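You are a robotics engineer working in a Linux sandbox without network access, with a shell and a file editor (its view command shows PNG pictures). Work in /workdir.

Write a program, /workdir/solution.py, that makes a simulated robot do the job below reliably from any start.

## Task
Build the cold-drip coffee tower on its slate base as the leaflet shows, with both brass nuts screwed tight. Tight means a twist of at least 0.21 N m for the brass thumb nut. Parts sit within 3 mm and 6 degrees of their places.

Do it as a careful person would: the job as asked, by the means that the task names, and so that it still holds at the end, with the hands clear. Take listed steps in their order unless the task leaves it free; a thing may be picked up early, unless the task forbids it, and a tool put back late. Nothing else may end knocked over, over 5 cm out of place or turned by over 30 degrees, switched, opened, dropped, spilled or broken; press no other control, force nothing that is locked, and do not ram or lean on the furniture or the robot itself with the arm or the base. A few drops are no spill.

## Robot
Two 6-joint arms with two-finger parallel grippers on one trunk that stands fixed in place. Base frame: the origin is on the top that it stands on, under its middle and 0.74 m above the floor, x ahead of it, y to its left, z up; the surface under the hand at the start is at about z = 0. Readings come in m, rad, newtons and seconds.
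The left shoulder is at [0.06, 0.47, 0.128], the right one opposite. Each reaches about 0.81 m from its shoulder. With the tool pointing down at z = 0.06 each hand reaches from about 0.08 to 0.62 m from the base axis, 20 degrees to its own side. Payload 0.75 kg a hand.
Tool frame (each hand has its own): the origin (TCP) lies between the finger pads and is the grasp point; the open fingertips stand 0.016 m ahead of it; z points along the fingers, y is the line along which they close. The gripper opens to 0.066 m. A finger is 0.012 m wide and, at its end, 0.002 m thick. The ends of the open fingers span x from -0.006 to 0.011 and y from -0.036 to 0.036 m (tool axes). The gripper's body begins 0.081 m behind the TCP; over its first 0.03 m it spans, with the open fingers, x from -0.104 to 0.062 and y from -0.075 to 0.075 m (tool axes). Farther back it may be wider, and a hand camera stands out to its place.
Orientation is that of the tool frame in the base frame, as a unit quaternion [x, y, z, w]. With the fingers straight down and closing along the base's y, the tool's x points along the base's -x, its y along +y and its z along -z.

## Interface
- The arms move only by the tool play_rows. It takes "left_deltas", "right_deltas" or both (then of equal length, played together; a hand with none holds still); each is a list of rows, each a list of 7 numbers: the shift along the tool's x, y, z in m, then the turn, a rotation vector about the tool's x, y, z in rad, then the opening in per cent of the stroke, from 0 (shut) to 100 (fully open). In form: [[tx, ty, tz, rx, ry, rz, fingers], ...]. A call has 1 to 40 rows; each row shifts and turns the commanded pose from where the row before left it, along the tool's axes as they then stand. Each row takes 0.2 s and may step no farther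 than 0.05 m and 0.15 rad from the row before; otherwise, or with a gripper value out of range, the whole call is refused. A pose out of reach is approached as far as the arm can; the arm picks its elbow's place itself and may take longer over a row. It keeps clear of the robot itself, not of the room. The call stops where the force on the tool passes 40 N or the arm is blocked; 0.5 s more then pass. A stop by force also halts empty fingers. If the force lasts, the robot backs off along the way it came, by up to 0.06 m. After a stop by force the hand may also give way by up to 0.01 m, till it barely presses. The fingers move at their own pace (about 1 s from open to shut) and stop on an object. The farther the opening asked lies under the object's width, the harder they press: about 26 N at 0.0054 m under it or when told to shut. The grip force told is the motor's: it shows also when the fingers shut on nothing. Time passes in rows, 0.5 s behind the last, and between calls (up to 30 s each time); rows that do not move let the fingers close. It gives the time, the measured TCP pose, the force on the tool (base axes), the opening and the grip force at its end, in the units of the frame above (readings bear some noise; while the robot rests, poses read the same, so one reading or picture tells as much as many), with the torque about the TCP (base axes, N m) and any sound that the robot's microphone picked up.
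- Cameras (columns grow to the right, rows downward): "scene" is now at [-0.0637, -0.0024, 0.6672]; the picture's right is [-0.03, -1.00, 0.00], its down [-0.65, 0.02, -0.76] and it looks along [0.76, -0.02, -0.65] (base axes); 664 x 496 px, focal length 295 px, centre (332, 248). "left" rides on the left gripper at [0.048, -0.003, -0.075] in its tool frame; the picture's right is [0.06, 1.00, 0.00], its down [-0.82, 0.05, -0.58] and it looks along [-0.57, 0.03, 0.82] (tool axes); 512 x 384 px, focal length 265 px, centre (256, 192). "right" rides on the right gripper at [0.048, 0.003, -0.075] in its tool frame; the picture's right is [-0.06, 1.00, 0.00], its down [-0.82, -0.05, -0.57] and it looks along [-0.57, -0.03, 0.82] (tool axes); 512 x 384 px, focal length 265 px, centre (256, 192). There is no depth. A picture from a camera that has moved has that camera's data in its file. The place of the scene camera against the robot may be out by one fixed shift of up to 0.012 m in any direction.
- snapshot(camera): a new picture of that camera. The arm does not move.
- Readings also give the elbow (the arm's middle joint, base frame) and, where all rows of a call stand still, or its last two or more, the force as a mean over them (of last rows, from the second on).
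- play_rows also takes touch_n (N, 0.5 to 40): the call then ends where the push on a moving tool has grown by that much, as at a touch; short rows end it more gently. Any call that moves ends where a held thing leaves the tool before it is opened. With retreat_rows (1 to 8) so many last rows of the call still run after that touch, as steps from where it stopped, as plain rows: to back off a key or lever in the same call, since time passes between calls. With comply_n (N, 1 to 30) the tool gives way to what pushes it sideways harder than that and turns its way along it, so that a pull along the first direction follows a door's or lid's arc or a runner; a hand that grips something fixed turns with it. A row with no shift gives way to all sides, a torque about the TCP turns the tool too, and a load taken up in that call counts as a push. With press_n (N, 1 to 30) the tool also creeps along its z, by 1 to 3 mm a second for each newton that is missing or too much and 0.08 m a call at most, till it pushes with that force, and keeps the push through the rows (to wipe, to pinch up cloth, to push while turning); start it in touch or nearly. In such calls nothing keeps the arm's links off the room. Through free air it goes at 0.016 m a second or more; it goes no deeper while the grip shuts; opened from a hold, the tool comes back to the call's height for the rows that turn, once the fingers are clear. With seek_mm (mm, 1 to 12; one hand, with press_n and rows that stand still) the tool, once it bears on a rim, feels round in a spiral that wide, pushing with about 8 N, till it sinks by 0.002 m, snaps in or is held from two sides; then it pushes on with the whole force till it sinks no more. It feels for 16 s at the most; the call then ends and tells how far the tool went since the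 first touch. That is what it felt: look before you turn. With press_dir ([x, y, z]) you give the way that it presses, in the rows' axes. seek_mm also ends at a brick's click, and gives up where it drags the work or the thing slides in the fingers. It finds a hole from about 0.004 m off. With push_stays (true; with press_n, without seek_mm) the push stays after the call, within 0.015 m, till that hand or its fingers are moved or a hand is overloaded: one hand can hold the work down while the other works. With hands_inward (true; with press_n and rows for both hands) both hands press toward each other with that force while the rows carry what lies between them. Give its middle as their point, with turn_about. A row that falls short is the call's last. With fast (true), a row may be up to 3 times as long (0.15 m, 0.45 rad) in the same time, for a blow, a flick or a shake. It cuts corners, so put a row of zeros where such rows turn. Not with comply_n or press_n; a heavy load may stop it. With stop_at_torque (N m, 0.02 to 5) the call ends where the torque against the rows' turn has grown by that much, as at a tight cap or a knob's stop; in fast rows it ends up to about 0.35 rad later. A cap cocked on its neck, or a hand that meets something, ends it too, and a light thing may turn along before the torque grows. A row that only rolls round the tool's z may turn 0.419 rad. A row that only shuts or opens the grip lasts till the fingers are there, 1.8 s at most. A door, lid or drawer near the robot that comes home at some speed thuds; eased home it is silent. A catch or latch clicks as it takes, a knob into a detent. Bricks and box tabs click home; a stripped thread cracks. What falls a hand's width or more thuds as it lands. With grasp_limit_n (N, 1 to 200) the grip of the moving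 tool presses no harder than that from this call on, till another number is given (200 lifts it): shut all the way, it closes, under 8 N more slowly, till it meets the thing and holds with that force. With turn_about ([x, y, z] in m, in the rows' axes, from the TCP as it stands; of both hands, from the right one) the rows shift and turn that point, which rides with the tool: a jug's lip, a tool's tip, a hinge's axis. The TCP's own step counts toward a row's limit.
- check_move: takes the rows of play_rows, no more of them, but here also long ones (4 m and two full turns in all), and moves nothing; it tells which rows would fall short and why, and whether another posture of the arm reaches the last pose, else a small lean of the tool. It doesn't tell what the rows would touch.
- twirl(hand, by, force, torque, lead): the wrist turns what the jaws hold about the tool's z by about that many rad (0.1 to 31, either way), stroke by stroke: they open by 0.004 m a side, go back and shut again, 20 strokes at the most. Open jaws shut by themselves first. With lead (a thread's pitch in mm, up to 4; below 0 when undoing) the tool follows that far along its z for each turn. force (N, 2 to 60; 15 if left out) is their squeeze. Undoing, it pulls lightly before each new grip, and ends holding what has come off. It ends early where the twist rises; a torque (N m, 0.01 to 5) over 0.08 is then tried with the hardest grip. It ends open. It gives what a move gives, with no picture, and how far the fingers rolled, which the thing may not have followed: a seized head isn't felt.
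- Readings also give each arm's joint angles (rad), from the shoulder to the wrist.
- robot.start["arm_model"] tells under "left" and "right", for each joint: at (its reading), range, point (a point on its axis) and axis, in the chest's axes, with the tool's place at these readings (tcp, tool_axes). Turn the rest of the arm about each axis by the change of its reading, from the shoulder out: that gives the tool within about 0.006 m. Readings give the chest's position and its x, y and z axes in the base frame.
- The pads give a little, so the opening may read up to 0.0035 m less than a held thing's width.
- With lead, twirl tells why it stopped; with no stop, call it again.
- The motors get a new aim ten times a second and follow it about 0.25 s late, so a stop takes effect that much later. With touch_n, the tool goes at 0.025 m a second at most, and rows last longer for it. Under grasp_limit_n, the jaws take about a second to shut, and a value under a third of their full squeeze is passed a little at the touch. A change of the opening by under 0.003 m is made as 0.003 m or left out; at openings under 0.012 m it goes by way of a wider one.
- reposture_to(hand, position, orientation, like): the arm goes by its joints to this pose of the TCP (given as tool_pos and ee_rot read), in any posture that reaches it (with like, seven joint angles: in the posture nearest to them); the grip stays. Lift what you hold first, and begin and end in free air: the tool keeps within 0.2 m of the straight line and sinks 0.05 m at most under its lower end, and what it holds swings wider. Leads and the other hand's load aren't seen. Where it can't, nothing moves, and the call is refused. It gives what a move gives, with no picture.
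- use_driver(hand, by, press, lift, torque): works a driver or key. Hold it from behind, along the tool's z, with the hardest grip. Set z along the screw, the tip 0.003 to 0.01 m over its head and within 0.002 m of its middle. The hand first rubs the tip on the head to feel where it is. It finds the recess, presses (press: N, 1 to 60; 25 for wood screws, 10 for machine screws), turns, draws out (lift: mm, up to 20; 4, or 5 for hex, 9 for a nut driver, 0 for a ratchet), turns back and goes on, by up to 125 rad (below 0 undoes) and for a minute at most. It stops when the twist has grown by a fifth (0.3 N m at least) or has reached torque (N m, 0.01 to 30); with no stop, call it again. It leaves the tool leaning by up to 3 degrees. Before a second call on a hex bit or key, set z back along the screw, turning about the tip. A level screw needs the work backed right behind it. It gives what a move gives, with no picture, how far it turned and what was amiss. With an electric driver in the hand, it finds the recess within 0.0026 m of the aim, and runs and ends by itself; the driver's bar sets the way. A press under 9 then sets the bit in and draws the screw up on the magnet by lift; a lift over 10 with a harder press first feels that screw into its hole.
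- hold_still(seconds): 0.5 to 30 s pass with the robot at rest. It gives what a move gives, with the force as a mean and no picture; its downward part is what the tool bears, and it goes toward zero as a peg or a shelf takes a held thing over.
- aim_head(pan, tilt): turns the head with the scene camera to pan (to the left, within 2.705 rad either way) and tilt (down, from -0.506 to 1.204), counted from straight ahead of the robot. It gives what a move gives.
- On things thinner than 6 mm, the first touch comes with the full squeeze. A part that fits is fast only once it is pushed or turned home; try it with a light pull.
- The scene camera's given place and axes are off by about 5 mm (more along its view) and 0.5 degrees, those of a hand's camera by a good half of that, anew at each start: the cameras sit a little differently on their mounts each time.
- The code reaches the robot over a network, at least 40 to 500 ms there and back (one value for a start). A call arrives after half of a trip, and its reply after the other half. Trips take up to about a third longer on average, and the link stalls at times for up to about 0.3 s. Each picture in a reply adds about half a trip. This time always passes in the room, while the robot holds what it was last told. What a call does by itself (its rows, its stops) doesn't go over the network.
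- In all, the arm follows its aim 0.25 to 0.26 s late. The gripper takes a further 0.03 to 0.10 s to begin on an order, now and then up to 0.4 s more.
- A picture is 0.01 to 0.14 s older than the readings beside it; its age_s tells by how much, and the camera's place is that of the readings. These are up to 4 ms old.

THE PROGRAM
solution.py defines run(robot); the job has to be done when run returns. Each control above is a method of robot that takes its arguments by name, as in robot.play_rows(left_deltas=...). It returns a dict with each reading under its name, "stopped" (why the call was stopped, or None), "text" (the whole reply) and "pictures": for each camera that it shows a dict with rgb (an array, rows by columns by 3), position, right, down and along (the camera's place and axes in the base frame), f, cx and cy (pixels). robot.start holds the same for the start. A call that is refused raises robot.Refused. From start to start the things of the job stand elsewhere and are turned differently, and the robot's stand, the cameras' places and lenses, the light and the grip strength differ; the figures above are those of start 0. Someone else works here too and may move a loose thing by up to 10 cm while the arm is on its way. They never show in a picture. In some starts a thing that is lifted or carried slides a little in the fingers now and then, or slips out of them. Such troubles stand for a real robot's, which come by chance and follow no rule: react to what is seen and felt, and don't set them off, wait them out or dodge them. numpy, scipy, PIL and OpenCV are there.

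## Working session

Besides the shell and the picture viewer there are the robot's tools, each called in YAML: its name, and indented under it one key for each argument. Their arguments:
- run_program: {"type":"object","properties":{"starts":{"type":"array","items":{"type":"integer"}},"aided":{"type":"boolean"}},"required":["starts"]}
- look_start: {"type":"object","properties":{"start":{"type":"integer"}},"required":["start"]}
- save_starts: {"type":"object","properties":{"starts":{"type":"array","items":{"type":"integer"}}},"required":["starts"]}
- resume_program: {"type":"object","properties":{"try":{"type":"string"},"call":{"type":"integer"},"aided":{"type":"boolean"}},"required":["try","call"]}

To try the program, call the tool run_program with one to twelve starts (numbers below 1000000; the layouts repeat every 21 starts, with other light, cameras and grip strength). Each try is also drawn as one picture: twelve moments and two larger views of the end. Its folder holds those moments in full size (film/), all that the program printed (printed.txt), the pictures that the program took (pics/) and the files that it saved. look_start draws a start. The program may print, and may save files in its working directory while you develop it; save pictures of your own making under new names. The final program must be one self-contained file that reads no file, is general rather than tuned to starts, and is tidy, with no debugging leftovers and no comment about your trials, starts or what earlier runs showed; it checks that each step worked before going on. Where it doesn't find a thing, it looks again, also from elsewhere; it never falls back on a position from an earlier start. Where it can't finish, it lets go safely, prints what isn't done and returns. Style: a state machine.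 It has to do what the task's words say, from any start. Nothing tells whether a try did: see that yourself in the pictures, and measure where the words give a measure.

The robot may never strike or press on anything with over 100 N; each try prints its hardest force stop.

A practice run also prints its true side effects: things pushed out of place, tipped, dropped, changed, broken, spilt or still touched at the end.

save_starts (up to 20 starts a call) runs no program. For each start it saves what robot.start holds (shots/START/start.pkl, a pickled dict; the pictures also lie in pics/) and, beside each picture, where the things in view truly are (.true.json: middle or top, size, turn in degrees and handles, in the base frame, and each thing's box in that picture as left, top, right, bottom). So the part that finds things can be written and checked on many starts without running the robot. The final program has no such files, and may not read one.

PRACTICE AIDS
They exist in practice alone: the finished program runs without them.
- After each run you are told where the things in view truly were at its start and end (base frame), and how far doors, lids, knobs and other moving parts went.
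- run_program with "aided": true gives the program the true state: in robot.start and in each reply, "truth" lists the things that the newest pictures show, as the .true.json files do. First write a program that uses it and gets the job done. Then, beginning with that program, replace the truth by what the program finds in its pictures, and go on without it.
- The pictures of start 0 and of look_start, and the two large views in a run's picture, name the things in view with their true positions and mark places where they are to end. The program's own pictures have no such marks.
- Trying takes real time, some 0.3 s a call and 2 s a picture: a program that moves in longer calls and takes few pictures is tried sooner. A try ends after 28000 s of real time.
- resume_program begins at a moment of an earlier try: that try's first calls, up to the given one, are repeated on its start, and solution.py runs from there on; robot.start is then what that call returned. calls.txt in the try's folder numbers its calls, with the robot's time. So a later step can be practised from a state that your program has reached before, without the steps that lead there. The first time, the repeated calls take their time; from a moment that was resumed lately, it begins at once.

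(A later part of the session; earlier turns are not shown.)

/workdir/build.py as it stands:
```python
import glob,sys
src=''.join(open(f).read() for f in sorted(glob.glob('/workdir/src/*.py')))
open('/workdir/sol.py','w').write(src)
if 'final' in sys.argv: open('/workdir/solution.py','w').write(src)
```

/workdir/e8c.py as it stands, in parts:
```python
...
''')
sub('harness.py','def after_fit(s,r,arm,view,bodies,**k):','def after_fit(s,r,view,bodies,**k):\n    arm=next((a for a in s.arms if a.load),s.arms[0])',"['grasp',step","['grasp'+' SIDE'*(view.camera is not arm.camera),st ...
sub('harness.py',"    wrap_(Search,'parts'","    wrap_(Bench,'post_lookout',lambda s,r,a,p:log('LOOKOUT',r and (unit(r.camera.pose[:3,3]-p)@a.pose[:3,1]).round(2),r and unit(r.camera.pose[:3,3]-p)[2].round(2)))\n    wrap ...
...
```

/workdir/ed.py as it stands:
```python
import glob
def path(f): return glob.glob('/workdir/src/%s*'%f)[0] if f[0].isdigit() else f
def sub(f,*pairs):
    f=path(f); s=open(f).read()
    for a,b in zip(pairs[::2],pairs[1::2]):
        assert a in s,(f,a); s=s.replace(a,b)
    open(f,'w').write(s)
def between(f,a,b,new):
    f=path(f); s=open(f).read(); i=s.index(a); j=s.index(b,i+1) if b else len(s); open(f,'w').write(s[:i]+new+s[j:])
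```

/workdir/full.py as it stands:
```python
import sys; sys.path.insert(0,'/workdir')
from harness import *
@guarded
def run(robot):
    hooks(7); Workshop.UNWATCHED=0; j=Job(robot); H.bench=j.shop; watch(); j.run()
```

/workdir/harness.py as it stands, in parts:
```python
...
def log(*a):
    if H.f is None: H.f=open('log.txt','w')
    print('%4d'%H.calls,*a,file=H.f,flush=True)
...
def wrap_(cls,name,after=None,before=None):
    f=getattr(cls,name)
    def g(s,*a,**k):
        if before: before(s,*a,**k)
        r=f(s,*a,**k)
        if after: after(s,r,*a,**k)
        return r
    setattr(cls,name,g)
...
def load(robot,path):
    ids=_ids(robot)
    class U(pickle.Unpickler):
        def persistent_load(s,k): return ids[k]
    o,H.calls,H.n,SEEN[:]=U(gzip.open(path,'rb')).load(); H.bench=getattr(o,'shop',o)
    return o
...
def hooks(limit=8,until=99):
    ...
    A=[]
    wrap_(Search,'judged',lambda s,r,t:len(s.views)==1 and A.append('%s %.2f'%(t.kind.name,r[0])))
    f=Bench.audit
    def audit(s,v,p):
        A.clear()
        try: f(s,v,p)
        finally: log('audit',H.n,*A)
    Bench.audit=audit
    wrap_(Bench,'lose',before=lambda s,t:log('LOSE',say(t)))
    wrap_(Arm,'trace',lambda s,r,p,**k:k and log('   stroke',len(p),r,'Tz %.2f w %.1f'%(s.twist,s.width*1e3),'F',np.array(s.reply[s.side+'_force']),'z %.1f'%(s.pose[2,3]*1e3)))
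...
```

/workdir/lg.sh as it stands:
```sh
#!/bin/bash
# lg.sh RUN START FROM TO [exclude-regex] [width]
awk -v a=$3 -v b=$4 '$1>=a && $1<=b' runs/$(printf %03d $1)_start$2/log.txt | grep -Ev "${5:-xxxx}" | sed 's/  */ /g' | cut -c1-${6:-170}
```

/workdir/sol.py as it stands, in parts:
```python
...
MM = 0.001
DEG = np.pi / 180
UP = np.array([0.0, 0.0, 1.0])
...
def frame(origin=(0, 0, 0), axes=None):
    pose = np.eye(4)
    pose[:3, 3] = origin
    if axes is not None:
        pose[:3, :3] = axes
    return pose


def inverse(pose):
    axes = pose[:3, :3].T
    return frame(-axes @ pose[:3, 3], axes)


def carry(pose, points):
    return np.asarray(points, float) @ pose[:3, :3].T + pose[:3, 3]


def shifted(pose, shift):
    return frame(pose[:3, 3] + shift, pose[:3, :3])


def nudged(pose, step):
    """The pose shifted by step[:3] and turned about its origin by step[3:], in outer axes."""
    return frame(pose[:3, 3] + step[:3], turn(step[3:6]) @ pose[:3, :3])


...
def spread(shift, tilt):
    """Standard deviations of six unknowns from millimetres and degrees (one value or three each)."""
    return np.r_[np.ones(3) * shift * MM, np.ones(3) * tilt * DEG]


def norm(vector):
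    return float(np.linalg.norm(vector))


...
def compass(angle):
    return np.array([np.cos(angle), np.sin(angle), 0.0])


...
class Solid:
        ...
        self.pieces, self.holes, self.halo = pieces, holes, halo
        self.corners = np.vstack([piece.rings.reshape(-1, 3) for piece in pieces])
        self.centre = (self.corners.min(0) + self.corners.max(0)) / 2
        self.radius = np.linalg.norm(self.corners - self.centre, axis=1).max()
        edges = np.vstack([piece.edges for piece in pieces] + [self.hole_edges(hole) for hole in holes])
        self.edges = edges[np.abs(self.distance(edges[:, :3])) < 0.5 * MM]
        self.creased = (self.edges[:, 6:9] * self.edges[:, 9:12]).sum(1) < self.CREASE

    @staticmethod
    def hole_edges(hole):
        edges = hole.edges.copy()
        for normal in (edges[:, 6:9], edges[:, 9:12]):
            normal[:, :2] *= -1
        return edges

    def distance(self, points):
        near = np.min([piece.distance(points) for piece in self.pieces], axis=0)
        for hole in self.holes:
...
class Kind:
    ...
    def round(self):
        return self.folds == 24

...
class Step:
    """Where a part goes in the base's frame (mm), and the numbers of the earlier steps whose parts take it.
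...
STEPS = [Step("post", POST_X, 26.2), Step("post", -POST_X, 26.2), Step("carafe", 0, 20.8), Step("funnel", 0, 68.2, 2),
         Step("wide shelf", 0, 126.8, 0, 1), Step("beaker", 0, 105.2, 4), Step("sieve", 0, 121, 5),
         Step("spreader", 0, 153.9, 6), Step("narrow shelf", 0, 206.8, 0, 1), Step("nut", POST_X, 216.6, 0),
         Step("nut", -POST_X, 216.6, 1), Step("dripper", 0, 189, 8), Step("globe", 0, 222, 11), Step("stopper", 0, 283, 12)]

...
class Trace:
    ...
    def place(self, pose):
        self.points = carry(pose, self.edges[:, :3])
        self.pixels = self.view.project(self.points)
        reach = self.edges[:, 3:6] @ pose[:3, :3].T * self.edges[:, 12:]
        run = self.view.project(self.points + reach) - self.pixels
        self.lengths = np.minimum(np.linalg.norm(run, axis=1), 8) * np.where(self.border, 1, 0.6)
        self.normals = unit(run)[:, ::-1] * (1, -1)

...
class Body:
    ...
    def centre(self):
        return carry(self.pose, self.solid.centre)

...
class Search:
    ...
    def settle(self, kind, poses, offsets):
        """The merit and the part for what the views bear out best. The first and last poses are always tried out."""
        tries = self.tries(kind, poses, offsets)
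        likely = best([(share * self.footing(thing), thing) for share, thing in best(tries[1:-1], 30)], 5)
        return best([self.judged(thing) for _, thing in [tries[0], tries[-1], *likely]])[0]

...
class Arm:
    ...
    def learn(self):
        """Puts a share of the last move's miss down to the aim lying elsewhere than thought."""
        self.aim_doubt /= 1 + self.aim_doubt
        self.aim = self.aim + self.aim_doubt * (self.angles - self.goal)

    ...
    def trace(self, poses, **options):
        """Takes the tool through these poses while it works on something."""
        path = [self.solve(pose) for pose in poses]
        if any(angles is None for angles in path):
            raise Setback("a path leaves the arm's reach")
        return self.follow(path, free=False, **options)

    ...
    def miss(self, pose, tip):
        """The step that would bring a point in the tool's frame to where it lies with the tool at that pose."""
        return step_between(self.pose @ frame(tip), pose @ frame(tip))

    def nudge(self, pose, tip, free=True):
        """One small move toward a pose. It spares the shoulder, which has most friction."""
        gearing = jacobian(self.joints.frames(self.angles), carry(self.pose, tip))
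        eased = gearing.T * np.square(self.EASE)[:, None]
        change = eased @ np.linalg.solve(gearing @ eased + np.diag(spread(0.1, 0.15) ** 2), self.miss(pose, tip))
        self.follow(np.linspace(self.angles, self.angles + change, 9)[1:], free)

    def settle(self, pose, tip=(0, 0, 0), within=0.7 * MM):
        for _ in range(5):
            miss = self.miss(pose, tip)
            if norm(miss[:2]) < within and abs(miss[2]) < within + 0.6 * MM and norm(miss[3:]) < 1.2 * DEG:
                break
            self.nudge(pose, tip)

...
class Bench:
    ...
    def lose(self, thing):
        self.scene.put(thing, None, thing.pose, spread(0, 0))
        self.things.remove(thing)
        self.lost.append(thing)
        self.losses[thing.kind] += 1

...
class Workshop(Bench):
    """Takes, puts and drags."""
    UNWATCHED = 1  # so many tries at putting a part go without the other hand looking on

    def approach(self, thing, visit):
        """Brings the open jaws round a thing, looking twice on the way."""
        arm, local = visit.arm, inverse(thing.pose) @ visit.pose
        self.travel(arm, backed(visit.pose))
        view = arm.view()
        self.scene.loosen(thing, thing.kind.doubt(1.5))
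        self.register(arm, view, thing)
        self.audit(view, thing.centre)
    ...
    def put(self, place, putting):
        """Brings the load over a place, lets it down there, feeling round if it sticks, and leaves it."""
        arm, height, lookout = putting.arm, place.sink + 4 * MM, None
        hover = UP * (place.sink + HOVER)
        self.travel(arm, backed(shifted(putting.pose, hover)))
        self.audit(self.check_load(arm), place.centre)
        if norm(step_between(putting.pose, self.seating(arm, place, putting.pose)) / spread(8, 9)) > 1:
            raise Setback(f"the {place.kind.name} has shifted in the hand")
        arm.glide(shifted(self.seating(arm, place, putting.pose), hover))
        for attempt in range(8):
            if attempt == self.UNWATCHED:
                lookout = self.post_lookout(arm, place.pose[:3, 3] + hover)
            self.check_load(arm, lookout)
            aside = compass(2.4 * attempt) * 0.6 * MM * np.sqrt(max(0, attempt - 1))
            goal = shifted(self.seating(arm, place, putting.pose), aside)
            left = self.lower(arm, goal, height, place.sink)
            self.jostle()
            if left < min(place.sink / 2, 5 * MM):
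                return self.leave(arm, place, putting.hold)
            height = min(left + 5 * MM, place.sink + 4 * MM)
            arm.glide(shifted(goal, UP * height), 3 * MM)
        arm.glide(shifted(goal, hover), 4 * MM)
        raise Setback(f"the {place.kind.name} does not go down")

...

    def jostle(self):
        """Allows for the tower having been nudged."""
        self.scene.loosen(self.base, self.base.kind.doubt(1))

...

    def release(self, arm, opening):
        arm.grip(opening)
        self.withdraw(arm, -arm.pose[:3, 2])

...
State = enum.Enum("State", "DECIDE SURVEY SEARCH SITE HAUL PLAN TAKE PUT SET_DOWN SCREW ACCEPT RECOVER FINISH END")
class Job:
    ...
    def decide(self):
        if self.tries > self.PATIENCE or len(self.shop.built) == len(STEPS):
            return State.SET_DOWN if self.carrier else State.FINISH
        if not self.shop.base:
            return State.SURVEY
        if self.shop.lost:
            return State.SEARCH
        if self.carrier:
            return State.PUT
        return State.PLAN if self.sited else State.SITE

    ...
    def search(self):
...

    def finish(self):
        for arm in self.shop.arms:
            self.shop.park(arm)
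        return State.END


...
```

```bash
cd /workdir && export OMP_NUM_THREADS=1; cat nuty.py; grep -h "===== SCREW\|ACCEPT nut" runs/034_start{28,43,27}/log.txt | cut -c1-150
```

```text
# python3 nuty.py RUN START FROM [TO]: strokes and true yaw of the highest nuts
import pickle,sys,numpy as np,os
d='runs/%03d_start%s/'%(int(sys.argv[1]),sys.argv[2]); st,rec=pickle.load(open(d+'rec.pkl','rb')); n0=min(int(f[1:-4]) for f in os.listdir(d+'st') if f[0]=='j')
for i,(n,k,r) in enumerate(rec,n0+1):
    if i<int(sys.argv[3]) or len(sys.argv)>4 and i>int(sys.argv[4]): continue
    if n=='snapshot':
        T=r['truth']; T=T['things'] if isinstance(T,dict) else T
        print('\n',i,[(t['yaw'],t['foot_top_z'][0]) for t in T if 'nut' in t['name'] and t['centre'][2]>.2],[(t['centre'][:2],t['yaw']) for t in T if 'base' in t['name']],end=' ')
    elif 'stop_at_torque' in k:
        s='left' if 'left_deltas' in k else 'right'
        print('%s%.2f'%('!'+r['stopped'].split()[3]+':' if r['stopped'] else '',r[s+'_wrist_torque'][2]),end=' ')
 444 ===== SCREW nut pic 103 t 1277 cpu 223
 664 ACCEPT nut tilt 0.0 err [-0.8 -0.1 -0.6] ttilt 0 miss [ 0.  -0.  -7.6] true miss [0.4 0.8 0.4]
 698 ===== SCREW nut pic 122 t 2033 cpu 231
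 831 ===== SCREW nut pic 129 t 2500 cpu 233
 972 ACCEPT nut tilt 0.0 err [-0.9 -0.3 -0.3] ttilt 0 miss [ 0.   0.  -7.3] true miss [ 0.9 -0.4  0.4]
 464 ===== SCREW nut pic 103 t 1286 cpu 214
 646 ACCEPT nut tilt 0.0 err [ 0.8  0.4 -0.4] ttilt 0 miss [ 0.   0.1 -7.4] true miss [ 0.1 -0.5  0.4]
 677 ===== SCREW nut pic 121 t 1937 cpu 223
 845 ACCEPT nut tilt 0.0 err [ 0.2 -0.3  0.3] ttilt 0 miss [-0.   0.2 -6.7] true miss [-0.1  0.5  0.4]
 469 ===== SCREW nut pic 108 t 1313 cpu 213
 674 ACCEPT nut tilt 0.0 err [ 0.4 -0.8 -0.4] ttilt 0 miss [-0.1  0.1 -7.4] true miss [ 0.3 -0.8  0.4]
 731 ===== SCREW nut pic 133 t 2056 cpu 229
 930 ACCEPT nut tilt 0.0 err [-1.8 -0.2  0.2] ttilt 0 miss [-0.2  0.2 -6.8] true miss [-0.3  0.8  0.4]
```

```bash
cd /workdir && export OMP_NUM_THREADS=1; cat > nuts.py <<'E'
# python3 nuts.py RUN: last strokes of each nut
import re,glob,sys,pickle,os
for f in sorted(glob.glob('runs/%03d_*/log.txt'%int(sys.argv[1]))):
    d=f[:-7]; st,rec=pickle.load(open(d+'rec.pkl','rb')); n0=min(int(x[1:-4]) for x in os.listdir(d+'st') if x[0]=='j')
    ends=[int(l.split()[0]) for l in open(f) if 'ACCEPT nut' in l]; a=0
    for e in ends:
        s='';g=0
        for i,(n,k,r) in enumerate(rec,n0+1):
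            if a<i<=e and 'stop_at_torque' in k:
                t=k['stop_at_torque']; h='left' if 'left_deltas' in k else 'right'; g=r[h+'_finger_force']
                s+={0.06:'.r',0.35:'-X'}.get(t,'oT')[bool(r['stopped'])]
        print(d[14:],h[0],'%.0fN'%g,s); a=e
E
python3 nuts.py 34; python3 nuty.py 34 28 560 664 | cut -c1-200
```

```text
23/ r 33N ................roTXT-rT-T-oroT-TX
23/ r 33N ...............roT-orTXTXorTXT-T-
25/ l 33N ..............................roT-T-roTXorT-T-o
25/ r 33N ...............rT-T-T-rT-oTXrTXoT-
27/ l 33N ..................roT-T-rT-TXT-rT-oT-
27/ r 33N ...................rT-oT-rT-T-TXrT-T-TX
28/ r 23N ......................roooroT-T-rooT-
28/ r 23N ...............roT-orrooorooorooT-rT-ooroT-T-
29/ r 24N ................................rooT-rT-T-oroT-T-
29/ r 24N ...............roT-orT-oT-roT-o
43/ l 25N ..................rooT-rT-oorT-oT-
43/ r 25N ...............roT-T-rooT-roT-o
45/ l 26N ...........................rooT-roooroooroT-orooo
45/ r 25N ................roooroT-orT-T-o
56/ r 28N .....................roT-T-rooorT-T-TX
56/ r 30N ...............rT-T-T-roT-T-rT-T-T-
60/ r 33N ......................rT-oorT-oT-rooT-
60/ r 33N ...............roT-oroT-TXrT-TXT-
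0.20 0.21 0.15 
 578 [(10.0, 0.217)] [([0.445, -0.041], -5.0)] 0.07 0.11 !12:-0.12 0.26 
 600 [(117.0, 0.216)] [([0.445, -0.041], -5.0)] 0.15 0.37 !7:-0.24 0.41 
 624 [(110.0, 0.216)] [([0.445, -0.041], -6.0)] !13:0.07 0.47 !13:0.12 0.38 !8:-0.20 0.30 
 652 [(106.0, 0.216)] [([0.445, -0.041], -6.0)] 0.35 !10:0.07 0.31 
 664 [(103.0, 0.216)] [([0.445, -0.041], -6.0)] 
```

```bash
cd /workdir && export OMP_NUM_THREADS=1; cat > acc.py <<'E'
import re,glob,sys,numpy as np
for f in sorted(glob.glob('runs/%03d_*/log.txt'%int(sys.argv[1]))):
    out=[]
    for l in open(f):
        m=re.search(r'ACCEPT (.*) tilt ([\d.]+) .*ttilt (\S+) miss \[(.*)\] true miss \[(.*)\]',l)
        if m:
            t=np.array(m[5].split(),float); e=np.array(m[4].split(),float)
            out.append('%s %.1f%s'%(m[1][:3],np.linalg.norm(t),'/%s°'%m[3] if float(m[3])>1 else ''))
    print(f.split('/')[1][9:],' '.join(out))
E
python3 acc.py 34; python3 acc.py 31; grep -h "ACCEPT \(stopper\|globe\)" runs/034_*/log.txt runs/031_*/log.txt | sed 's/  */ /g'
```

```text
23 pos 0.8 pos 0.3 car 1.0 fun 0.0 wid 1.0 bea 2.0 sie 1.4 spr 0.1 nar 1.0 nut 0.5 nut 0.9 dri 1.0 glo 2.2 sto 1.9
25 pos 0.8 pos 0.8 car 0.2 fun 1.0 wid 0.2 bea 1.0 sie 1.0 spr 1.0 nar 1.0 nut 0.9 nut 0.9 dri 1.0 glo 2.2 sto 1.0
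27 pos 0.4 pos 0.4 car 0.8/2° fun 1.4 wid 0.2 bea 1.4 sie 2.2 spr 3.2 nar 1.0 nut 0.9 nut 0.9 dri 1.4 glo 2.4 sto 2.9
28 pos 0.4 pos 1.3 car 1.0 fun 0.0 wid 0.2 bea 1.4 sie 1.0 spr 1.0 nar 1.0 nut 1.0 nut 1.1 dri 1.7 glo 2.2 sto 1.6
29 pos 0.3 pos 0.3 car 1.0 fun 1.4 wid 1.0 bea 2.0 sie 0.1 spr 2.0 nar 1.0 nut 0.5 nut 0.5 dri 1.0 glo 2.0 sto 0.2
43 pos 0.5 pos 0.5 car 1.4 fun 1.0 wid 1.0 bea 2.2 sie 2.8 spr 3.6 nar 1.0 nut 0.6 nut 0.6 dri 1.4 glo 1.7 sto 1.0
45 pos 1.1 pos 1.1 car 1.0 fun 2.2 wid 1.4 bea 1.0 sie 2.0 spr 1.4 nar 1.0 nut 0.5 nut 1.1 dri 1.0 glo 1.4 sto 1.0
56 pos 0.2 pos 0.9 car 0.2 fun 1.4 wid 1.0 bea 0.0 sie 1.0 spr 2.0 nar 0.2 nut 1.1 nut 1.4 dri 1.4 glo 2.4 sto 1.9
60 pos 0.6 pos 0.5 car 0.2 fun 0.0 wid 1.0 bea 1.4 sie 1.4 spr 1.0 nar 1.0 nut 0.7 nut 0.6 dri 1.7 glo 2.8 sto 2.5
21 pos 0.4 pos 0.4 car 1.0 fun 0.0 wid 1.0 bea 1.0 sie 1.4 spr 2.2 nar 1.0 nut 0.3 nut 1.0 dri 1.4 glo 2.2 sto 1.2
22 pos 1.8 pos 1.0 car 1.0
24 pos 0.5 pos 0.5 car 0.2
26 pos 0.3 pos 1.0 car 1.0 fun 1.0 wid 0.2 bea 1.0 sie 1.0 spr 1.0 nar 1.0 nut 1.2 nut 0.5 dri 0.0 glo 1.7 sto 1.4/2°
31 pos 0.3 pos 0.3 car 0.2 fun 1.0 wid 0.2 bea 1.0 sie 1.4 spr 0.1 nar 1.0 nut 0.3 nut 1.4 dri 1.4 glo 2.2 sto 2.1/3°
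33 pos 0.4 pos 0.4 car 1.0 fun 1.0
35 pos 1.4 pos 0.2 car 1.0 fun 1.4 wid 1.0 bea 1.4 sie 2.0 spr 2.2 nar 0.2 nut 1.4 nut 1.0 dri 1.4
39 pos 0.7 pos 0.6 car 1.0 fun 1.0
1248 ACCEPT globe tilt 0.8 err [0.1 0.4 1.1] ttilt 0 miss [ 0.9 0.1 -0.9] true miss [ 1. 0. -2.]
1305 ACCEPT stopper tilt 1.2 err [-0.3 0.1 0.4] ttilt 0 miss [ 0.6 0.4 -0.7] true miss [ 1. 1. -1.2]
1313 ACCEPT globe tilt 0.9 err [-0.1 0.3 1.4] ttilt 0 miss [ 1.6 0.2 -0.6] true miss [ 1. 0. -2.]
1350 ACCEPT stopper tilt 1.1 err [ 0.1 -0.1 -0.1] ttilt 1 miss [ 0.8 -1. -0.2] true miss [ 0. -1. -0.2]
 992 ACCEPT globe tilt 0.9 err [-1.3 -0.5 0.5] ttilt 0 miss [ 1. -0.8 -0.5] true miss [ 2. -1. -1.]
1026 ACCEPT stopper tilt 1.6 err [-0.7 -1.2 -0.9] ttilt 1 miss [ 1. -1.5 -0. ] true miss [ 2. -2. 0.8]
1040 ACCEPT globe tilt 1.4 err [-0.3 -0.1 1.8] ttilt 0 miss [ 0.4 1.2 -0.2] true miss [ 1. 0. -2.]
1077 ACCEPT stopper tilt 1.3 err [-0.1 -0.3 0.4] ttilt 0 miss [-0.4 -0.6 -0.8] true miss [ 0. -1. -1.2]
1651 ACCEPT globe tilt 0.9 err [-0.7 -0.8 1.5] ttilt 0 miss [-1.4 -0.5 -0.5] true miss [ 0. 0. -2.]
1683 ACCEPT stopper tilt 0.6 err [ 0.6 -1.3 0.3] ttilt 1 miss [-0.3 -1.1 0.1] true miss [ 0. 0. -0.2]
 916 ACCEPT globe tilt 0.8 err [-0.3 -0.2 0.5] ttilt 0 miss [-0.1 -0.2 -0.5] true miss [ 1. -1. -1.]
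 948 ACCEPT stopper tilt 0.6 err [ 0.7 -1.2 -0.1] ttilt 1 miss [ 0.2 -0.9 -0.3] true miss [ 0. -1. -0.2]
1155 ACCEPT globe tilt 0.2 err [-0.1 1. 0.5] ttilt 0 miss [ 0.6 0.4 -0.5] true miss [ 1. 0. -1.]
1188 ACCEPT stopper tilt 2.2 err [ 0.3 -0. 0.1] ttilt 0 miss [ 0.1 -1.2 -0. ] true miss [ 0. -1. -0.2]
1119 ACCEPT globe tilt 0.9 err [ 0.3 -0.4 1.1] ttilt 0 miss [ 0.6 -0.9 -0.9] true miss [ 1. -1. -2.]
1149 ACCEPT stopper tilt 1.5 err [ 0. -0.4 0.2] ttilt 0 miss [ 0.3 -1.1 -0.9] true miss [ 1. -1. -1.2]
1295 ACCEPT globe tilt 0.5 err [-1.1 0.4 1.5] ttilt 0 miss [-0.6 -1.1 -0.5] true miss [ 0. -2. -2.]
1327 ACCEPT stopper tilt 0.9 err [-0.5 0.1 0.9] ttilt 0 miss [-0.7 -1.4 -0.3] true miss [-1. -2. -1.2]
 985 ACCEPT globe tilt 1.2 err [ 0.4 -0.6 0.1] ttilt 0 miss [ 0.1 -1.1 -1.9] true miss [ 0. -1. -2.]
1010 ACCEPT stopper tilt 1.6 err [-0.1 -0.7 0.6] ttilt 0 miss [-0.2 -0.2 -0.6] true miss [ 0. 0. -1.2]
 986 ACCEPT globe tilt 1.5 err [-0.4 0.6 -1. ] ttilt 0 miss [ 0.8 -0.6 -2. ] true miss [ 1. -1. -1.]
1009 ACCEPT stopper tilt 0.4 err [-0.4 -0.2 -0.1] ttilt 2 miss [ 0.7 -1.1 -0.2] true miss [ 1. -1. -0.2]
 831 ACCEPT globe tilt 1.3 err [-0.4 -0.9 0.1] ttilt 0 miss [ 0.7 -0.3 -1.9] true miss [ 1. 0. -2.]
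 857 ACCEPT stopper tilt 0.7 err [ 0.5 -0.4 -1.3] ttilt 3 miss [ 0.6 -0.9 0.6] true miss [ 0. -1. 1.8]
```

```bash
cd /workdir && ./lg.sh 31 31 845 857 "nudge|sup [0-9.]* len [0-9]*$|stops so" 150; echo;  ./lg.sh 34 27 1010 1026 "nudge|sup [0-9.]* len [0-9]*$" 150; echo; ./lg.sh 34 23 1295 1305 "nudge|sup [0-9.]* len [0-9]*$" 150;  ./lg.sh 34 56 1139 1149 "nudge|sup [0-9.]* len [0-9]*$" 150
```

```text
 845 fit 123 sup 0.82 len 273 | 0.82 stopper tilt 1.0 err [-0.2 -0.4 -0.3] ttilt 2 grasp [-0.5 -0.2 -1.6 -0.4 1.6 -0.2]
 845 fit 123 sup 0.83 len 274 | 0.83 stopper tilt 0.7 err [-0.2 -0.3 0.1] ttilt 2 grasp [-0.2 -0.2 -0.2 -0.5 0.9 -0.2]
 845 fit 123 sup 0.83 len 275 | 0.83 stopper tilt 0.2 err [-0.1 -0.3 0.1] ttilt 2 grasp [-0. -0.2 -0. -0.5 0.1 -0.2]
 845 fit 123 sup 0.82 len 1142 | 0.90 base tilt 0.0 err [-0.1 -0.6 0.2] ttilt 0
 845 audit 123
 847 fit 124 sup 0.83 len 273 | 0.83 stopper tilt 0.6 err [ 0.7 0.4 -0.5] ttilt 3 grasp [-0.5 -0.2 -1.5 -0.2 1.7 -0.1]
 847 fit 124 sup 0.84 len 273 | 0.84 stopper tilt 0.6 err [ 0.8 0.5 -0.3] ttilt 3 grasp [ 0.1 -0.1 -0.1 -0. -0.1 -0. ]
 847 fit 124 sup 0.84 len 273 | 0.84 stopper tilt 0.6 err [ 0.8 0.5 -0.2] ttilt 3 grasp [ 0. -0. -0. -0.1 -0.1 -0. ]
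 847 fit 124 sup 0.84 len 1083 | 0.90 base tilt 0.0 err [-0.1 -0.5 0.2] ttilt 0
 853 LOWER miss [-0.8 0.6 4. -0.6 -0.3 -0. ] z 284.4 F [ 2. -2.3 2.6] lead [ 2. 6.9 -12.1 -2.3 13.1 -1.1]
 854 LOWER miss [-0.2 0.3 -2.7 -0.5 -0.5 0.4] z 284.1 F [ 9.5 -9.1 8.2] lead [-0.8 -7. 5.5 6.4 0.2 -6.1]
 855 grip 28.4 -> 28.6 force 0.0
 857 TRUTH MOVED cherry globe stopper ([0.492, 0.003, 0.307], 3) -> [0.494, 0.003, 0.297] 3
 857 fit 125 sup 0.78 len 1941 | 0.88 base tilt 0.0 err [-0.1 -0.5 0.2] ttilt 0
 857 fit 125 sup 0.81 len 390 | 0.81 stopper tilt 0.7 err [ 0.5 -0.4 -1.3] ttilt 3
 857 ===== PLAN stopper pic 125 t 2530 cpu 188
 857 ACCEPT stopper tilt 0.7 err [ 0.5 -0.4 -1.3] ttilt 3 miss [ 0.6 -0.9 0.6] true miss [ 0. -1. 1.8]
 857 PRINT The stopper is in place.
 857 ===== FINISH pic 125 t 2530 cpu 188

1010 fit 162 sup 0.77 len 255 | 0.77 stopper tilt 1.0 err [-1. 0.4 -0.1] ttilt 3 grasp [-0.1 -0.1 -0.3 -0. 1.1 -0. ]
1010 fit 162 sup 0.80 len 251 | 0.80 stopper tilt 1.4 err [-1. 0.5 0.1] ttilt 3 grasp [-0.1 -0.1 -0.2 -0.4 0.2 -0.2]
1010 fit 162 sup 0.79 len 250 | 0.79 stopper tilt 1.3 err [-0.9 0.5 0. ] ttilt 3 grasp [-0.1 -0.2 0. -0.5 0.2 -0.2]
1010 fit 162 sup 0.79 len 1165 | 0.88 base tilt 0.0 err [-0.2 -0.7 0.2] ttilt 0
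1010 audit 162
1013 LOOKOUT 0.95 0.16
1014 fit 163 sup 0.81 len 251 | 0.81 stopper tilt 0.2 err [-1.5 -0. -0.3] ttilt 2 grasp [-0.4 -0.1 -0.1 -0.2 1.6 -0.1]
1014 fit 163 sup 0.83 len 249 | 0.83 stopper tilt 0.4 err [-1.5 0. -0.3] ttilt 2 grasp [-0.3 -0.1 0.1 -0.4 0.6 -0.2]
1014 fit 163 sup 0.80 len 253 | 0.80 stopper tilt 0.8 err [-1.4 0. -0.1] ttilt 2 grasp [ 0.2 -0.1 -0.1 -0.4 -0.6 -0.2]
1014 fit 163 sup 0.78 len 1048 | 0.89 base tilt 0.0 err [-0.2 -0.8 0.2] ttilt 0
1015 fit 164 sup 0.67 len 195 | 0.67 stopper tilt 1.8 err [-1.3 -0.4 0. ] ttilt 2 grasp SIDE [ 0.2 0. -0. -0.2 -0.5 -0.1]
1015 fit 164 sup 0.67 len 195 | 0.67 stopper tilt 2.0 err [-1.2 -0.2 -0. ] ttilt 2 grasp SIDE [ 0.5 -0. 0. -0. 1.8 -0. ]
1015 fit 164 sup 0.68 len 195 | 0.68 stopper tilt 1.7 err [-1.2 -0.2 -0. ] ttilt 2 grasp SIDE [-0. 0. 0. -0. 0.2 0. ]
1019 LOWER miss [-0.4 0.4 3.3 -1.2 -1. 0.4] z 286.6 F [ 9.2 -7.1 4.5] lead [ 1. -10. -4.9 1.7 6.5 -4.3]
1020 LOWER miss [-0.7 0.5 -1.1 -1.2 -0.9 0.4] z 284.7 F [ 9.6 -8. 7.2] lead [ 1.6 -9.1 3.2 -2.5 5.5 1.4]
1021 LOWER miss [-0.9 0.5 -6. -0.6 -0.7 0.2] z 284.6 F [ 8.8 -7.5 8.1] lead [ 0.3 -1. -0.2 3.7 16.2 0.8]
1022 LOWER miss [-0.4 0.5 -9.2 -0.1 -0.7 0.1] z 283.7 F [ 7.5 -4.8 6.9] lead [-3.2 -1.1 12. 8.7 6.1 5.7]
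1024 grip 28.3 -> 28.7 force 0.1
1026 TRUTH MOVED cherry globe stopper ([0.468, 0.019, 0.308], 2) -> [0.469, 0.018, 0.296] 1
1026 fit 165 sup 0.78 len 1868 | 0.89 base tilt 0.0 err [-0.2 -1.2 0.2] ttilt 0
1026 fit 165 sup 0.82 len 375 | 0.82 stopper tilt 1.6 err [-0.7 -1.2 -0.9] ttilt 1
1026 ===== PLAN stopper pic 165 t 2909 cpu 251
1026 ACCEPT stopper tilt 1.6 err [-0.7 -1.2 -0.9] ttilt 1 miss [ 1. -1.5 -0. ] true miss [ 2. -2. 0.8]
1026 PRINT The stopper is in place.
1026 ===== FINISH pic 165 t 2909 cpu 251

1295 fit 225 sup 0.74 len 202 | 0.74 stopper tilt 1.5 err [ 0.3 -0.4 0.3] ttilt 1 grasp SIDE [ 0. -0. 0.2 0.1 0. 0. ]
1295 fit 225 sup 0.74 len 206 | 0.74 stopper tilt 1.6 err [ 0.2 -0. 0.3] ttilt 1 grasp SIDE [-0.4 -0. -0.1 -0.3 -2.1 -0.1]
1295 fit 225 sup 0.74 len 205 | 0.74 stopper tilt 1.4 err [ 0.2 -0.1 0.3] ttilt 1 grasp SIDE [-0. -0. -0. -0. -0.1 -0. ]
1298 LOWER miss [ 0.2 0.7 -0.8 -0.3 0.7 0.2] z 290.0 F [ 1.5 -1. 2.5] lead [ 2.3 13.1 6.4 -1.7 -2.5 3.6]
1299 LOWER miss [-0.5 -0.1 -0.5 -0.4 0.5 0.4] z 284.7 F [3.6 1. 5. ] lead [ 1.7 11.8 6.3 -1.6 1.4 -0.9]
1300 LOWER miss [-0.5 -1. -3.3 -0.6 0.6 0.1] z 282.5 F [2.6 1.2 8.1] lead [ 2.1 12.7 10.2 -8.8 1.8 4.9]
1301 LOWER miss [-0.6 -1.4 -7.9 -1. 0.9 0.4] z 282.1 F [-1.9 -2.3 7.3] lead [ 1.6 18.7 13.8 -9.7 5.3 -0.5]
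1303 grip 28.7 -> 28.4 force 0.0
1305 TRUTH MOVED cherry globe stopper ([0.443, -0.164, 0.306], 1) -> [0.442, -0.161, 0.294] 0
1305 fit 226 sup 0.70 len 2334 | 0.90 base tilt 0.0 err [0.1 0.7 0.2] ttilt 0
1305 fit 226 sup 0.82 len 366 | 0.82 stopper tilt 1.2 err [-0.3 0.1 0.4] ttilt 0
1305 ===== PLAN stopper pic 226 t 3777 cpu 433
1305 ACCEPT stopper tilt 1.2 err [-0.3 0.1 0.4] ttilt 0 miss [ 0.6 0.4 -0.7] true miss [ 1. 1. -1.2]
1305 PRINT The stopper is in place.
1305 ===== FINISH pic 226 t 3777 cpu 433
1143 LOWER miss [-0.6 1. 3. -1.1 -1.1 0.3] z 286.9 F [ 5.2 -5.8 2.7] lead [-0.8 -7.6 -8.1 4. 10.6 -0. ]
1144 LOWER miss [-1.7 1.1 1.6 -1.3 -1. 0.3] z 282.2 F [ 2.8 -3.9 1.4] lead [ 0.3 -9.2 -6.3 1.3 13.2 0.9]
1145 LOWER miss [-1.1 0.2 -3.2 -1.4 -1. 0.7] z 282.1 F [ 1. -1.9 0.3] lead [-1.8 -8.9 8. 2.3 0.9 -0.5]
1147 grip 28.4 -> 28.4 force 0.0
1149 TRUTH MOVED cherry globe stopper ([0.413, -0.038, 0.308], 2) -> [0.413, -0.039, 0.294] 0
1149 fit 189 sup 0.80 len 1709 | 0.79 base tilt 0.0 err [ 0.7 -0.3 0.2] ttilt 0
1149 fit 189 sup 0.82 len 391 | 0.82 stopper tilt 1.5 err [ 0. -0.4 0.2] ttilt 0
1149 ===== PLAN stopper pic 189 t 3488 cpu 330
1149 ACCEPT stopper tilt 1.5 err [ 0. -0.4 0.2] ttilt 0 miss [ 0.3 -1.1 -0.9] true miss [ 1. -1. -1.2]
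1149 PRINT The stopper is in place.
1149 ===== FINISH pic 189 t 3488 cpu 330
```

```bash
cd /workdir && export OMP_NUM_THREADS=1; cat > drift.py <<'E'
import re,glob,sys,numpy as np
np.set_printoptions(precision=1,suppress=True,linewidth=200)
v=lambda s:np.array(s.split(),float)
R={}
for run in sys.argv[1:]:
  for f in sorted(glob.glob('runs/%03d_*/log.txt'%int(run))):
    L=[];err=None
    for l in open(f):
        m=re.search(r'LOWER miss \[(.*?)\] z (\S+)',l)
        if m: L.append((v(m[1]),float(m[2])))
        m=re.search(r'err \[(.*?)\].*grasp',l)
        if m: L=[]; err=v(m[1])
        m=re.search(r'ACCEPT (.*) tilt .* err \[(.*?)\].* miss \[(.*)\] true miss \[(.*)\]',l)
        if m and L:
            zend=L[-1][1]; k=next(i for i,x in enumerate(L) if x[1]<zend+1.5)
            R.setdefault(m[1],[]).append(np.r_[int(f.split('/')[1][9:]),-L[k][0][:2],-L[-1][0][:2],v(m[3])[:2],v(m[4])[:2],err[:2],v(m[2])[:2]])
for n in ('beaker','sieve','spreader','globe','stopper'):
    print(n,'  touch | last | est final vs seat | true vs ideal | err held | err final'); 
    if n in('sieve','spreader'): print(np.array(R[n]))
    A=np.array(R[n])[:,1:]; print('mean',A.mean(0),'\nstd ',A.std(0))
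A=np.vstack([R[n] for n in ('funnel','beaker','sieve','spreader','dripper','globe')])[:,1:]
X=np.c_[A[:,0:2].ravel(),A[:,2:4].ravel()]; y=A[:,4:6].ravel(); c=np.linalg.lstsq(X,y,rcond=None)[0]; print('regr',c.round(2).tolist(),(y-X@c).std(),y.std())
E
python3 drift.py 31 34
```

```text
beaker   touch | last | est final vs seat | true vs ideal | err held | err final
mean [ 0.7 -0.6  1.6 -2.   0.1 -0.5  0.5 -0.8 -3.4  0.7 -0.2  0.2] 
std  [ 0.9  0.8  1.1  1.3  0.5  0.6  0.7  0.8 13.3  1.1  0.6  0.4]
sieve   touch | last | est final vs seat | true vs ideal | err held | err final
[[21.   0.1 -0.8  0.3 -3.3  0.7 -1.   1.  -1.  -0.1  0.  -0.  -0.6]
 [26.   0.7  0.1  1.8 -1.6  0.1 -0.7  0.  -1.  -0.7  0.3 -0.1  0.8]
 [31.   0.5 -0.   2.1 -0.9  0.5 -1.1  1.  -1.  -0.3  0.4 -1.  -1. ]
 [35.   1.3 -0.2  3.  -0.3  1.7 -0.2  2.   0.  -0.6 -0.1 -0.4 -0.2]
 [23.   0.9  0.5  1.2  1.2  1.1 -0.7  1.  -1.  -0.7 -0.6  0.1 -0.5]
 [25.  -0.2  0.4  0.4 -2.  -0.1 -1.1  0.  -1.  -0.   0.2 -0.4  0.2]
 [27.   2.1  0.   3.1 -0.3  0.7 -0.5  2.  -1.  -0.2 -0.3 -1.3 -0.3]
 [28.   0.3 -0.1  0.6 -2.1  0.8 -0.9  1.   0.   0.4  0.6 -0.4 -0.4]
 [29.   0.6  0.3  1.4 -2.  -0.7  0.2  0.   0.   0.8 -0.  -0.5  0.4]
 [43.   2.  -1.2  4.  -1.5  1.3 -1.1  2.  -2.   0.4  1.   0.4  0.6]
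 [45.  -0.3  0.2  0.2 -1.  -0.6 -1.2  0.  -2.   0.7  0.3  0.2  0.7]
 [56.  -0.3 -1.8  0.4 -3.4  0.1 -1.5  0.  -1.   1.5  0.3  0.3 -0. ]
 [60.   0.4 -2.7  0.8 -4.5  0.5 -0.9  1.  -1.  -0.2  0.6 -0.7 -0.3]]
mean [ 0.6 -0.4  1.5 -1.7  0.5 -0.8  0.8 -0.9  0.1  0.2 -0.3 -0. ] 
std  [0.8 0.9 1.2 1.4 0.7 0.4 0.8 0.6 0.6 0.4 0.5 0.5]
spreader   touch | last | est final vs seat | true vs ideal | err held | err final
[[ 21.    0.   -1.1   0.7  -1.9   0.3  -1.3   1.   -2.   -0.3  -0.6  -0.4  -0.4]
 [ 26.    0.7  -1.5   2.   -3.2   0.5  -0.4   1.    0.   -0.1  -0.8  -0.7  -0.2]
 [ 31.   -0.9  -0.4  -0.5  -0.3  -0.    0.1   0.    0.   -0.4  -0.3  -0.4  -0.9]
 [ 35.    0.9  -0.1   2.8  -1.5   1.2  -0.7   2.   -1.   -0.4  -1.1  -0.1   0. ]
 [ 23.    0.2  -1.2   0.8  -1.5   0.5  -0.4   0.    0.    5.   -8.4   0.3  -0.5]
 [ 25.    0.4   1.5   2.6  -1.9   1.4  -0.1   1.    0.   -0.2  -0.2   0.2   0.1]
 [ 27.    1.8  -0.5   3.6  -1.3   1.8  -0.7   3.   -1.   -0.9  -0.8  -1.   -0.5]
 [ 28.   -0.    0.1   0.7  -1.3  -0.7  -0.3  -1.    0.    0.1   0.4   0.    0.2]
 [ 29.   -0.9  -1.1   0.6  -3.4  -0.4  -1.8   0.   -2.    0.6  -0.2   0.3  -0.6]
 [ 43.    1.1   0.1   3.6  -1.6   1.7  -1.    3.   -2.  -13.7   8.9   0.5  -0.2]
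 [ 45.   -0.   -0.4   0.8  -2.5   0.3  -0.8   1.   -1.    0.2   3.2  -0.2  -0.8]
 [ 56.   -0.3  -0.6   0.4  -2.1   0.1  -2.3   0.   -2.   -0.2   0.2  -0.3  -0.7]
 [ 60.    0.2   0.7   0.3  -0.1   0.5  -0.5   1.    0.    1.1  -3.7  -0.6  -0.6]]
mean [ 0.2 -0.3  1.4 -1.7  0.6 -0.8  0.9 -0.8 -0.7 -0.3 -0.2 -0.4] 
std  [0.7 0.8 1.3 0.9 0.7 0.7 1.1 0.9 4.  3.7 0.4 0.3]
globe   touch | last | est final vs seat | true vs ideal | err held | err final
mean [ 0.4 -0.5  0.9 -1.3  0.4 -0.3  0.8 -0.6 -0.1  0.1 -0.3 -0.1] 
std  [1.  0.9 0.7 0.7 0.8 0.7 0.6 0.6 0.7 0.8 0.5 0.6]
stopper   touch | last | est final vs seat | true vs ideal | err held | err final
mean [ 0.6 -0.5  0.3 -0.2  0.2 -0.9  0.3 -0.8 -0.  -0.3  0.  -0.5] 
std  [0.5 1.  0.4 0.5 0.5 0.5 0.7 0.8 0.5 0.5 0.4 0.5]
regr [0.09, 0.25] 0.6635361303199202 0.8417000540171914
```

```bash
cd /workdir && export OMP_NUM_THREADS=1; cat > lefts.py <<'E'
import re,glob,sys,numpy as np
from sol import STEPS
np.set_printoptions(precision=1,suppress=True,linewidth=200)
Z={s.kind.name:(s.local[2,3]+s.kind.solid.corners[:,2].min())*1e3 for s in STEPS}
R={}
for run in sys.argv[1:]:
  for f in sorted(glob.glob('runs/%03d_*/log.txt'%int(run))):
    z=None
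    for l in open(f):
        m=re.search(r'(LOWER|ROCK) miss \[(.*?)\] z (\S+)',l)
        if m: z=float(m[3])
        m=re.search(r'ACCEPT (.*) tilt ',l)
        if m and z: R.setdefault(m[1],[]).append(z-Z[m[1]])
for n,r in R.items(): print(n,np.sort(r))
E
python3 lefts.py 31 34
```

```text
post [-0.7 -0.3 -0.3 -0.3 -0.3 -0.2 -0.2 -0.2 -0.1  0.   0.1  0.2  0.2  0.3  0.4  0.4  0.8  0.8  0.9  1.   1.   1.1  1.1  1.2  1.2  1.3  1.3  2.   2.2  2.3  2.6  2.9  3.1  3.7]
carafe [-3.  -3.  -2.4 -2.2 -2.1 -1.6 -0.3 -0.2 -0.1  0.2  0.2  0.4  0.6  0.7  0.7  1.4  1.5]
funnel [-1.7 -1.2 -0.4 -0.   0.1  0.2  0.3  0.4  0.6  0.8  1.   1.2  1.3  1.3  1.3]
wide shelf [-1.4 -1.1  0.6  0.6  0.7  0.9  1.4  1.5  1.5  1.7  2.6  2.7  2.7]
beaker [-0.7 -0.6 -0.3 -0.2 -0.1 -0.1  0.1  0.2  0.2  0.2  0.4  0.6  1.7]
sieve [-0.6 -0.5 -0.4 -0.4 -0.3 -0.3 -0.2 -0.2 -0.1 -0.1  0.1  0.1  0.2]
spreader [-1.1 -0.9 -0.6 -0.3 -0.3 -0.2 -0.2  0.1  0.2  0.5  0.5  0.8  1.5]
narrow shelf [-0.2  0.   0.   0.2  0.4  0.4  0.5  0.6  0.7  0.8  1.   1.1  1.9]
nut [-3.5 -2.  -1.9 -1.  -0.8 -0.5 -0.5 -0.4 -0.4 -0.3 -0.1  0.   0.   0.   0.1  0.1  0.1  0.1  0.3  0.4  0.5  0.5  0.9  1.   1.1  1.6]
dripper [-0.9 -0.7 -0.7 -0.5 -0.4 -0.4 -0.3 -0.3 -0.2 -0.1  0.   0.5  0.6]
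globe [-3.  -1.7 -1.6 -1.5 -1.4 -1.4 -1.3 -1.3 -1.2 -1.1 -1.  -0.7]
stopper [-0.9 -0.9 -0.9 -0.7 -0.7 -0.2 -0.1 -0.   0.1  0.6  0.7  1.1]
```

```bash
cd /workdir && python3 - <<'E'
import re,glob,numpy as np
v=lambda s:np.array(s.split(),float)
for f in sorted(glob.glob('runs/034_*/log.txt')):
    P=[]
    for l in open(f):
        m=re.search(r'(\d+) +shove tip \[(.*?)\] F \[(.*?)\]',l)
        if m: P.append((int(m[1]),v(m[2]),np.linalg.norm(v(m[3]))))
    print(f[14:16],' '.join('%d:%.0f>%s'%(a[0],a[2],'%.0f'%np.linalg.norm(b[1]-a[1]) if b[0]==a[0]+1 else 'end') for a,b in zip(P,P[1:]+P[:1]) if a[2]>20))
E
./lg.sh 34 23 192 200 "fit|nudge" 120; python3 - <<'E'
import pickle,numpy as np
np.set_printoptions(precision=1,suppress=True,linewidth=200)
st,rec=pickle.load(open('/workdir/runs/034_start23/rec.pkl','rb'))
for i in (169,170): print(np.array(rec[i-1][1]['right_deltas'])[:,:6].sum(0)*1e3, rec[i-1][2]['right_force'], rec[i-1][2]['right_tool_pos'], rec[i-1][2]['right_joint angles'])
E
```

```text
23 58:21>8 82:22>5 83:21>6 87:25>22 88:21>end 116:26>end 140:22>8 141:22>end 169:22>end 197:20>0 198:21>end
25 64:21>4 65:24>end 90:21>2 92:35>27 93:27>end 117:24>5 118:24>2 119:24>3 120:25>2 121:23>7 122:31>22 123:26>8 124:24>14 125:23>18 126:22>13 127:24>14 128:24>9 129:24>end 151:22>4 152:22>8 153:22>6 154:25>6 155:30>20 156:26>7
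27 43:23>5 44:23>1 45:23>1 48:30>33 50:20>14 51:21>end
28 56:20>5 57:20>6 58:21>7 59:24>3 60:31>27 61:21>5 65:20>end
29 50:23>5 51:23>3 52:24>4 53:21>0 55:29>20 56:26>end 80:24>4 85:21>16 86:31>7 87:23>16 88:24>15 89:23>15 90:25>9 91:22>end 117:20>6 118:20>4 119:21>3 121:32>31 122:23>end
43 44:20>12 45:20>11 46:20>10 48:21>6 49:22>7 50:23>6 51:32>19 52:33>7 55:21>end 75:23>4 76:23>3 77:21>0 80:28>28
45 44:21>4 45:22>2 47:20>0 49:28>5 51:21>6 52:22>21 53:24>end 79:25>3 81:20>0 83:23>0 85:20>0 86:21>24 87:32>3 88:21>9 116:29>23 117:26>end
56 55:26>24 56:30>end 77:26>16 78:24>9 79:26>end 107:20>1 108:21>1 109:22>5 110:33>26 111:30>4 113:21>end 138:21>end 162:30>37 188:21>3 190:20>7 191:32>36 212:24>7 213:22>4 242:20>37 243:22>1 244:25>20 245:30>13 246:22>3 247:23>7 273:31>31 274:28>end
60 56:22>3 57:24>3 58:22>0 59:22>1 60:24>29 62:23>13 63:23>6 64:23>2 65:25>17 66:24>5 67:23>13 68:23>19 69:23>0 70:26>29 71:30>1 74:22>end 95:25>7 96:23>5 120:20>8 121:22>3 143:24>6 144:20>4
 192 shove tip [ 426.1 -224.9 22.8] F [1.7 2.2 5.7] lead [-1. 17.6 13.7]
 193 shove tip [ 426.2 -224.7 22.8] F [-1.1 2.2 9.8] lead [-0.8 20.4 12.9]
 194 shove tip [ 422.1 -225. 23.6] F [12.8 5.9 2.2] lead [28.1 11.3 22.4]
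 195 shove tip [ 415.1 -225. 24.5] F [13.9 0.7 5.1] lead [47.8 18.3 28.5]
 196 shove tip [ 410.3 -224.3 25.3] F [15.7 -2.4 9.8] lead [70.6 27.3 23.6]
 197 shove tip [ 406.3 -223. 25.4] F [12.9 -7.8 13.8] lead [81.4 33.3 22.6]
 198 shove tip [ 405.9 -223.1 25.5] F [ 10.6 -10.9 13.9] lead [90.1 33.8 18.2]
 199 ! play_rows ['stopped in row 7 (right hand): the force on the tool passed its limit at 42 N (the readings are from 
 199 PRINT HAUL: the right arm fell short: stopped in row 7 (right hand): the force on the tool passed its limit at 42 N
 199 ===== RECOVER post pic 45 t 694 cpu 211
 200 grip 75.9 -> 65.9 force 0.1
[ 4.   2.  -1.4 18.7  2.1 18.2] [16.8, -5.0, 13.5] [0.3995, -0.2179, 0.0412] [0.815, 0.166, 0.0, 2.217, -1.148, 0.421, 1.733]
[-7.1 15.   6.5  8.6 -0.5 10.3] [1.2, 0.4, 0.7] [0.4005, -0.2165, 0.0413] [0.831, 0.18, 0.0, 2.19, -1.103, 0.468, 1.712]
```

```bash
cd /workdir && export OMP_NUM_THREADS=1; sed -n 1,115p src/10_frames* | grep -A6 "^def \(nudged\|compass\|shifted\|spread\)"; head -32 src/10_frames*; python3 - <<'E'
from ed import *
sub('60','''    UNWATCHED = 1  # so many tries at putting a part go without the other hand looking on
''','',
"            if attempt == self.UNWATCHED:\n","            if attempt == 1 and place.kind.name != \"post\":  # a post's flats lie truer on the pads than a camera tells\n")
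between('60','''    @staticmethod
    def lower(''','    def jostle(','''    def lower(self, arm, goal, height, sink):
        """Lets the load down from a height over a tool pose till it rests, and returns the height that is left.

        A wrist that bears down gives way and lets the fingers creep forward, so the aim then draws back.
        """
        foot = carry(inverse(arm.pose) @ arm.load.pose, UP * arm.load.solid.corners[:, 2].min())
        arm.settle(shifted(goal, UP * height), foot, 0.9 * MM)
        left = wanted = -arm.miss(goal, foot)[2]
        stalls = 0
        while stalls < (3 if left > 1.5 * MM else 1) and left > -3 * MM:
            wanted = min(wanted, left + 2 * MM) - (10 if 12 * MM < left < sink - 28 * MM else 5) * MM
            wanted = max(wanted, left - (6 if stalls == 2 else 10) * MM)
            pose = shifted(goal, UP * wanted + goal[:3, 2] * (0.4, 0.4, 0) * min(0, wanted - left * (stalls == 2)))
            if stalls == 2:
                self.rock(arm, pose, foot)
            else:
                arm.nudge(pose, foot, free=False)
            before, left = left, -arm.miss(goal, foot)[2]
            stalls = max(2 * (arm.press > 13), (stalls + 1) * (before - left < 1 * MM))
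            if before - left > 3 * MM:
                arm.learn()
        return left

    @staticmethod
    def rock(arm, pose, foot):
        """Tilts and twists the load a little about its foot, round a tool pose, so that it cannot stay cocked."""
        angle = min(2.5 * DEG, 1 * MM / arm.load.solid.corners[:, 0].max())
        spins = [angle * np.sin(phase / 4) * (compass(phase) + UP * np.sin(1.5 * phase))
                 for phase in np.linspace(0, 4 * np.pi, 25)]
        arm.trace([nudged(pose @ frame(foot), np.r_[0, 0, 0, spin]) @ frame(-foot) for spin in spins])

''')
sub('60','''    def release(self, arm, opening):''','''    def abandon(self, arm):
        """Lets the load down right where it is, till it rests on something, and lets go."""
        height = arm.load.centre[2]
        self.lower(arm, shifted(arm.pose, -UP * height), height, 0)
        self.lose(arm.load)
        arm.load = None
        self.release(arm, arm.width + 10 * MM)

    def release(self, arm, opening):''')
sub('70',"            return State.SET_DOWN if self.carrier else State.FINISH\n",
"            return State.SET_DOWN if self.carrier and self.tries < self.PATIENCE + 5 else State.FINISH\n",
'''    def finish(self):
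''','''    def finish(self):
        if self.carrier:
            self.shop.abandon(self.carrier)
''')
sub('27','Step("globe", 0, 222, 11), Step("stopper", 0, 283, 12)','Step("globe", 0, 221, 11), Step("stopper", 0, 281.8, 12)')
sub('full.py',' Workshop.UNWATCHED=0;','')
sub('mock.py',"Workshop.UNWATCHED=0; ","")
sub('harness.py',"    wrap_(Bench,'lose',","    f2=Workshop.rock\n    def rock(arm,pose,foot): f2(arm,pose,foot); log('   ROCK','miss',arm.miss(pose,foot)/spread(1,1),'z %.1f'%(carry(arm.pose,foot)[2]*1e3),'F',np.array(arm.reply[arm.side+'_force']))\n    Workshop.rock=staticmethod(rock)\n    wrap_(Bench,'lose',")
E
python3 build.py; python3 mock.py "[9]"
```

```text
def shifted(pose, shift):
    return frame(pose[:3, 3] + shift, pose[:3, :3])


def nudged(pose, step):
    """The pose shifted by step[:3] and turned about its origin by step[3:], in outer axes."""
    return frame(pose[:3, 3] + step[:3], turn(step[3:6]) @ pose[:3, :3])


def step_between(a, b):
    return np.r_[b[:3, 3] - a[:3, 3], turn_vector(b[:3, :3] @ a[:3, :3].T)]
--
def spread(shift, tilt):
    """Standard deviations of six unknowns from millimetres and degrees (one value or three each)."""
    return np.r_[np.ones(3) * shift * MM, np.ones(3) * tilt * DEG]


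def norm(vector):
    return float(np.linalg.norm(vector))
--
def compass(angle):
    return np.array([np.cos(angle), np.sin(angle), 0.0])


def tool_axes(bearing, lean, roll=0.0):
    """Tool leaning from straight down toward a bearing; at roll 0 its camera is on the near side."""
    return rot_z(bearing) @ rot_y(np.pi - lean) @ rot_z(roll)
import enum
from collections import Counter
from copy import copy
from dataclasses import dataclass
from functools import cache, cached_property
from itertools import islice, product, takewhile

import cv2
import numpy as np
from scipy.spatial import ConvexHull
from scipy.spatial.distance import cdist
from scipy.spatial.transform import Rotation

MM = 0.001
DEG = np.pi / 180
UP = np.array([0.0, 0.0, 1.0])


# ---------------------------------------------------------------- frames

def rot_x(a):
    c, s = np.cos(a), np.sin(a)
    return np.array([[1, 0, 0], [0, c, -s], [0, s, c]])


def rot_y(a):
    c, s = np.cos(a), np.sin(a)
    return np.array([[c, 0, s], [0, 1, 0], [-s, 0, c]])


def rot_z(a):
    c, s = np.cos(a), np.sin(a)
9 pos:r4.3 pos:r4.1 car:l4.5 fun:l5.5 wid:r2.8 bea:l5.0 sie:l3.4 spr:l3.2 nar:r2.9 nut:l4.6 (l72) nut:l7.7 (r138) dri:l2.5 glo:l1.9 sto:l3.0 <The tower is built.> base [ 0.44 -0.01] 10 sim 1611s cpu 27s
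```

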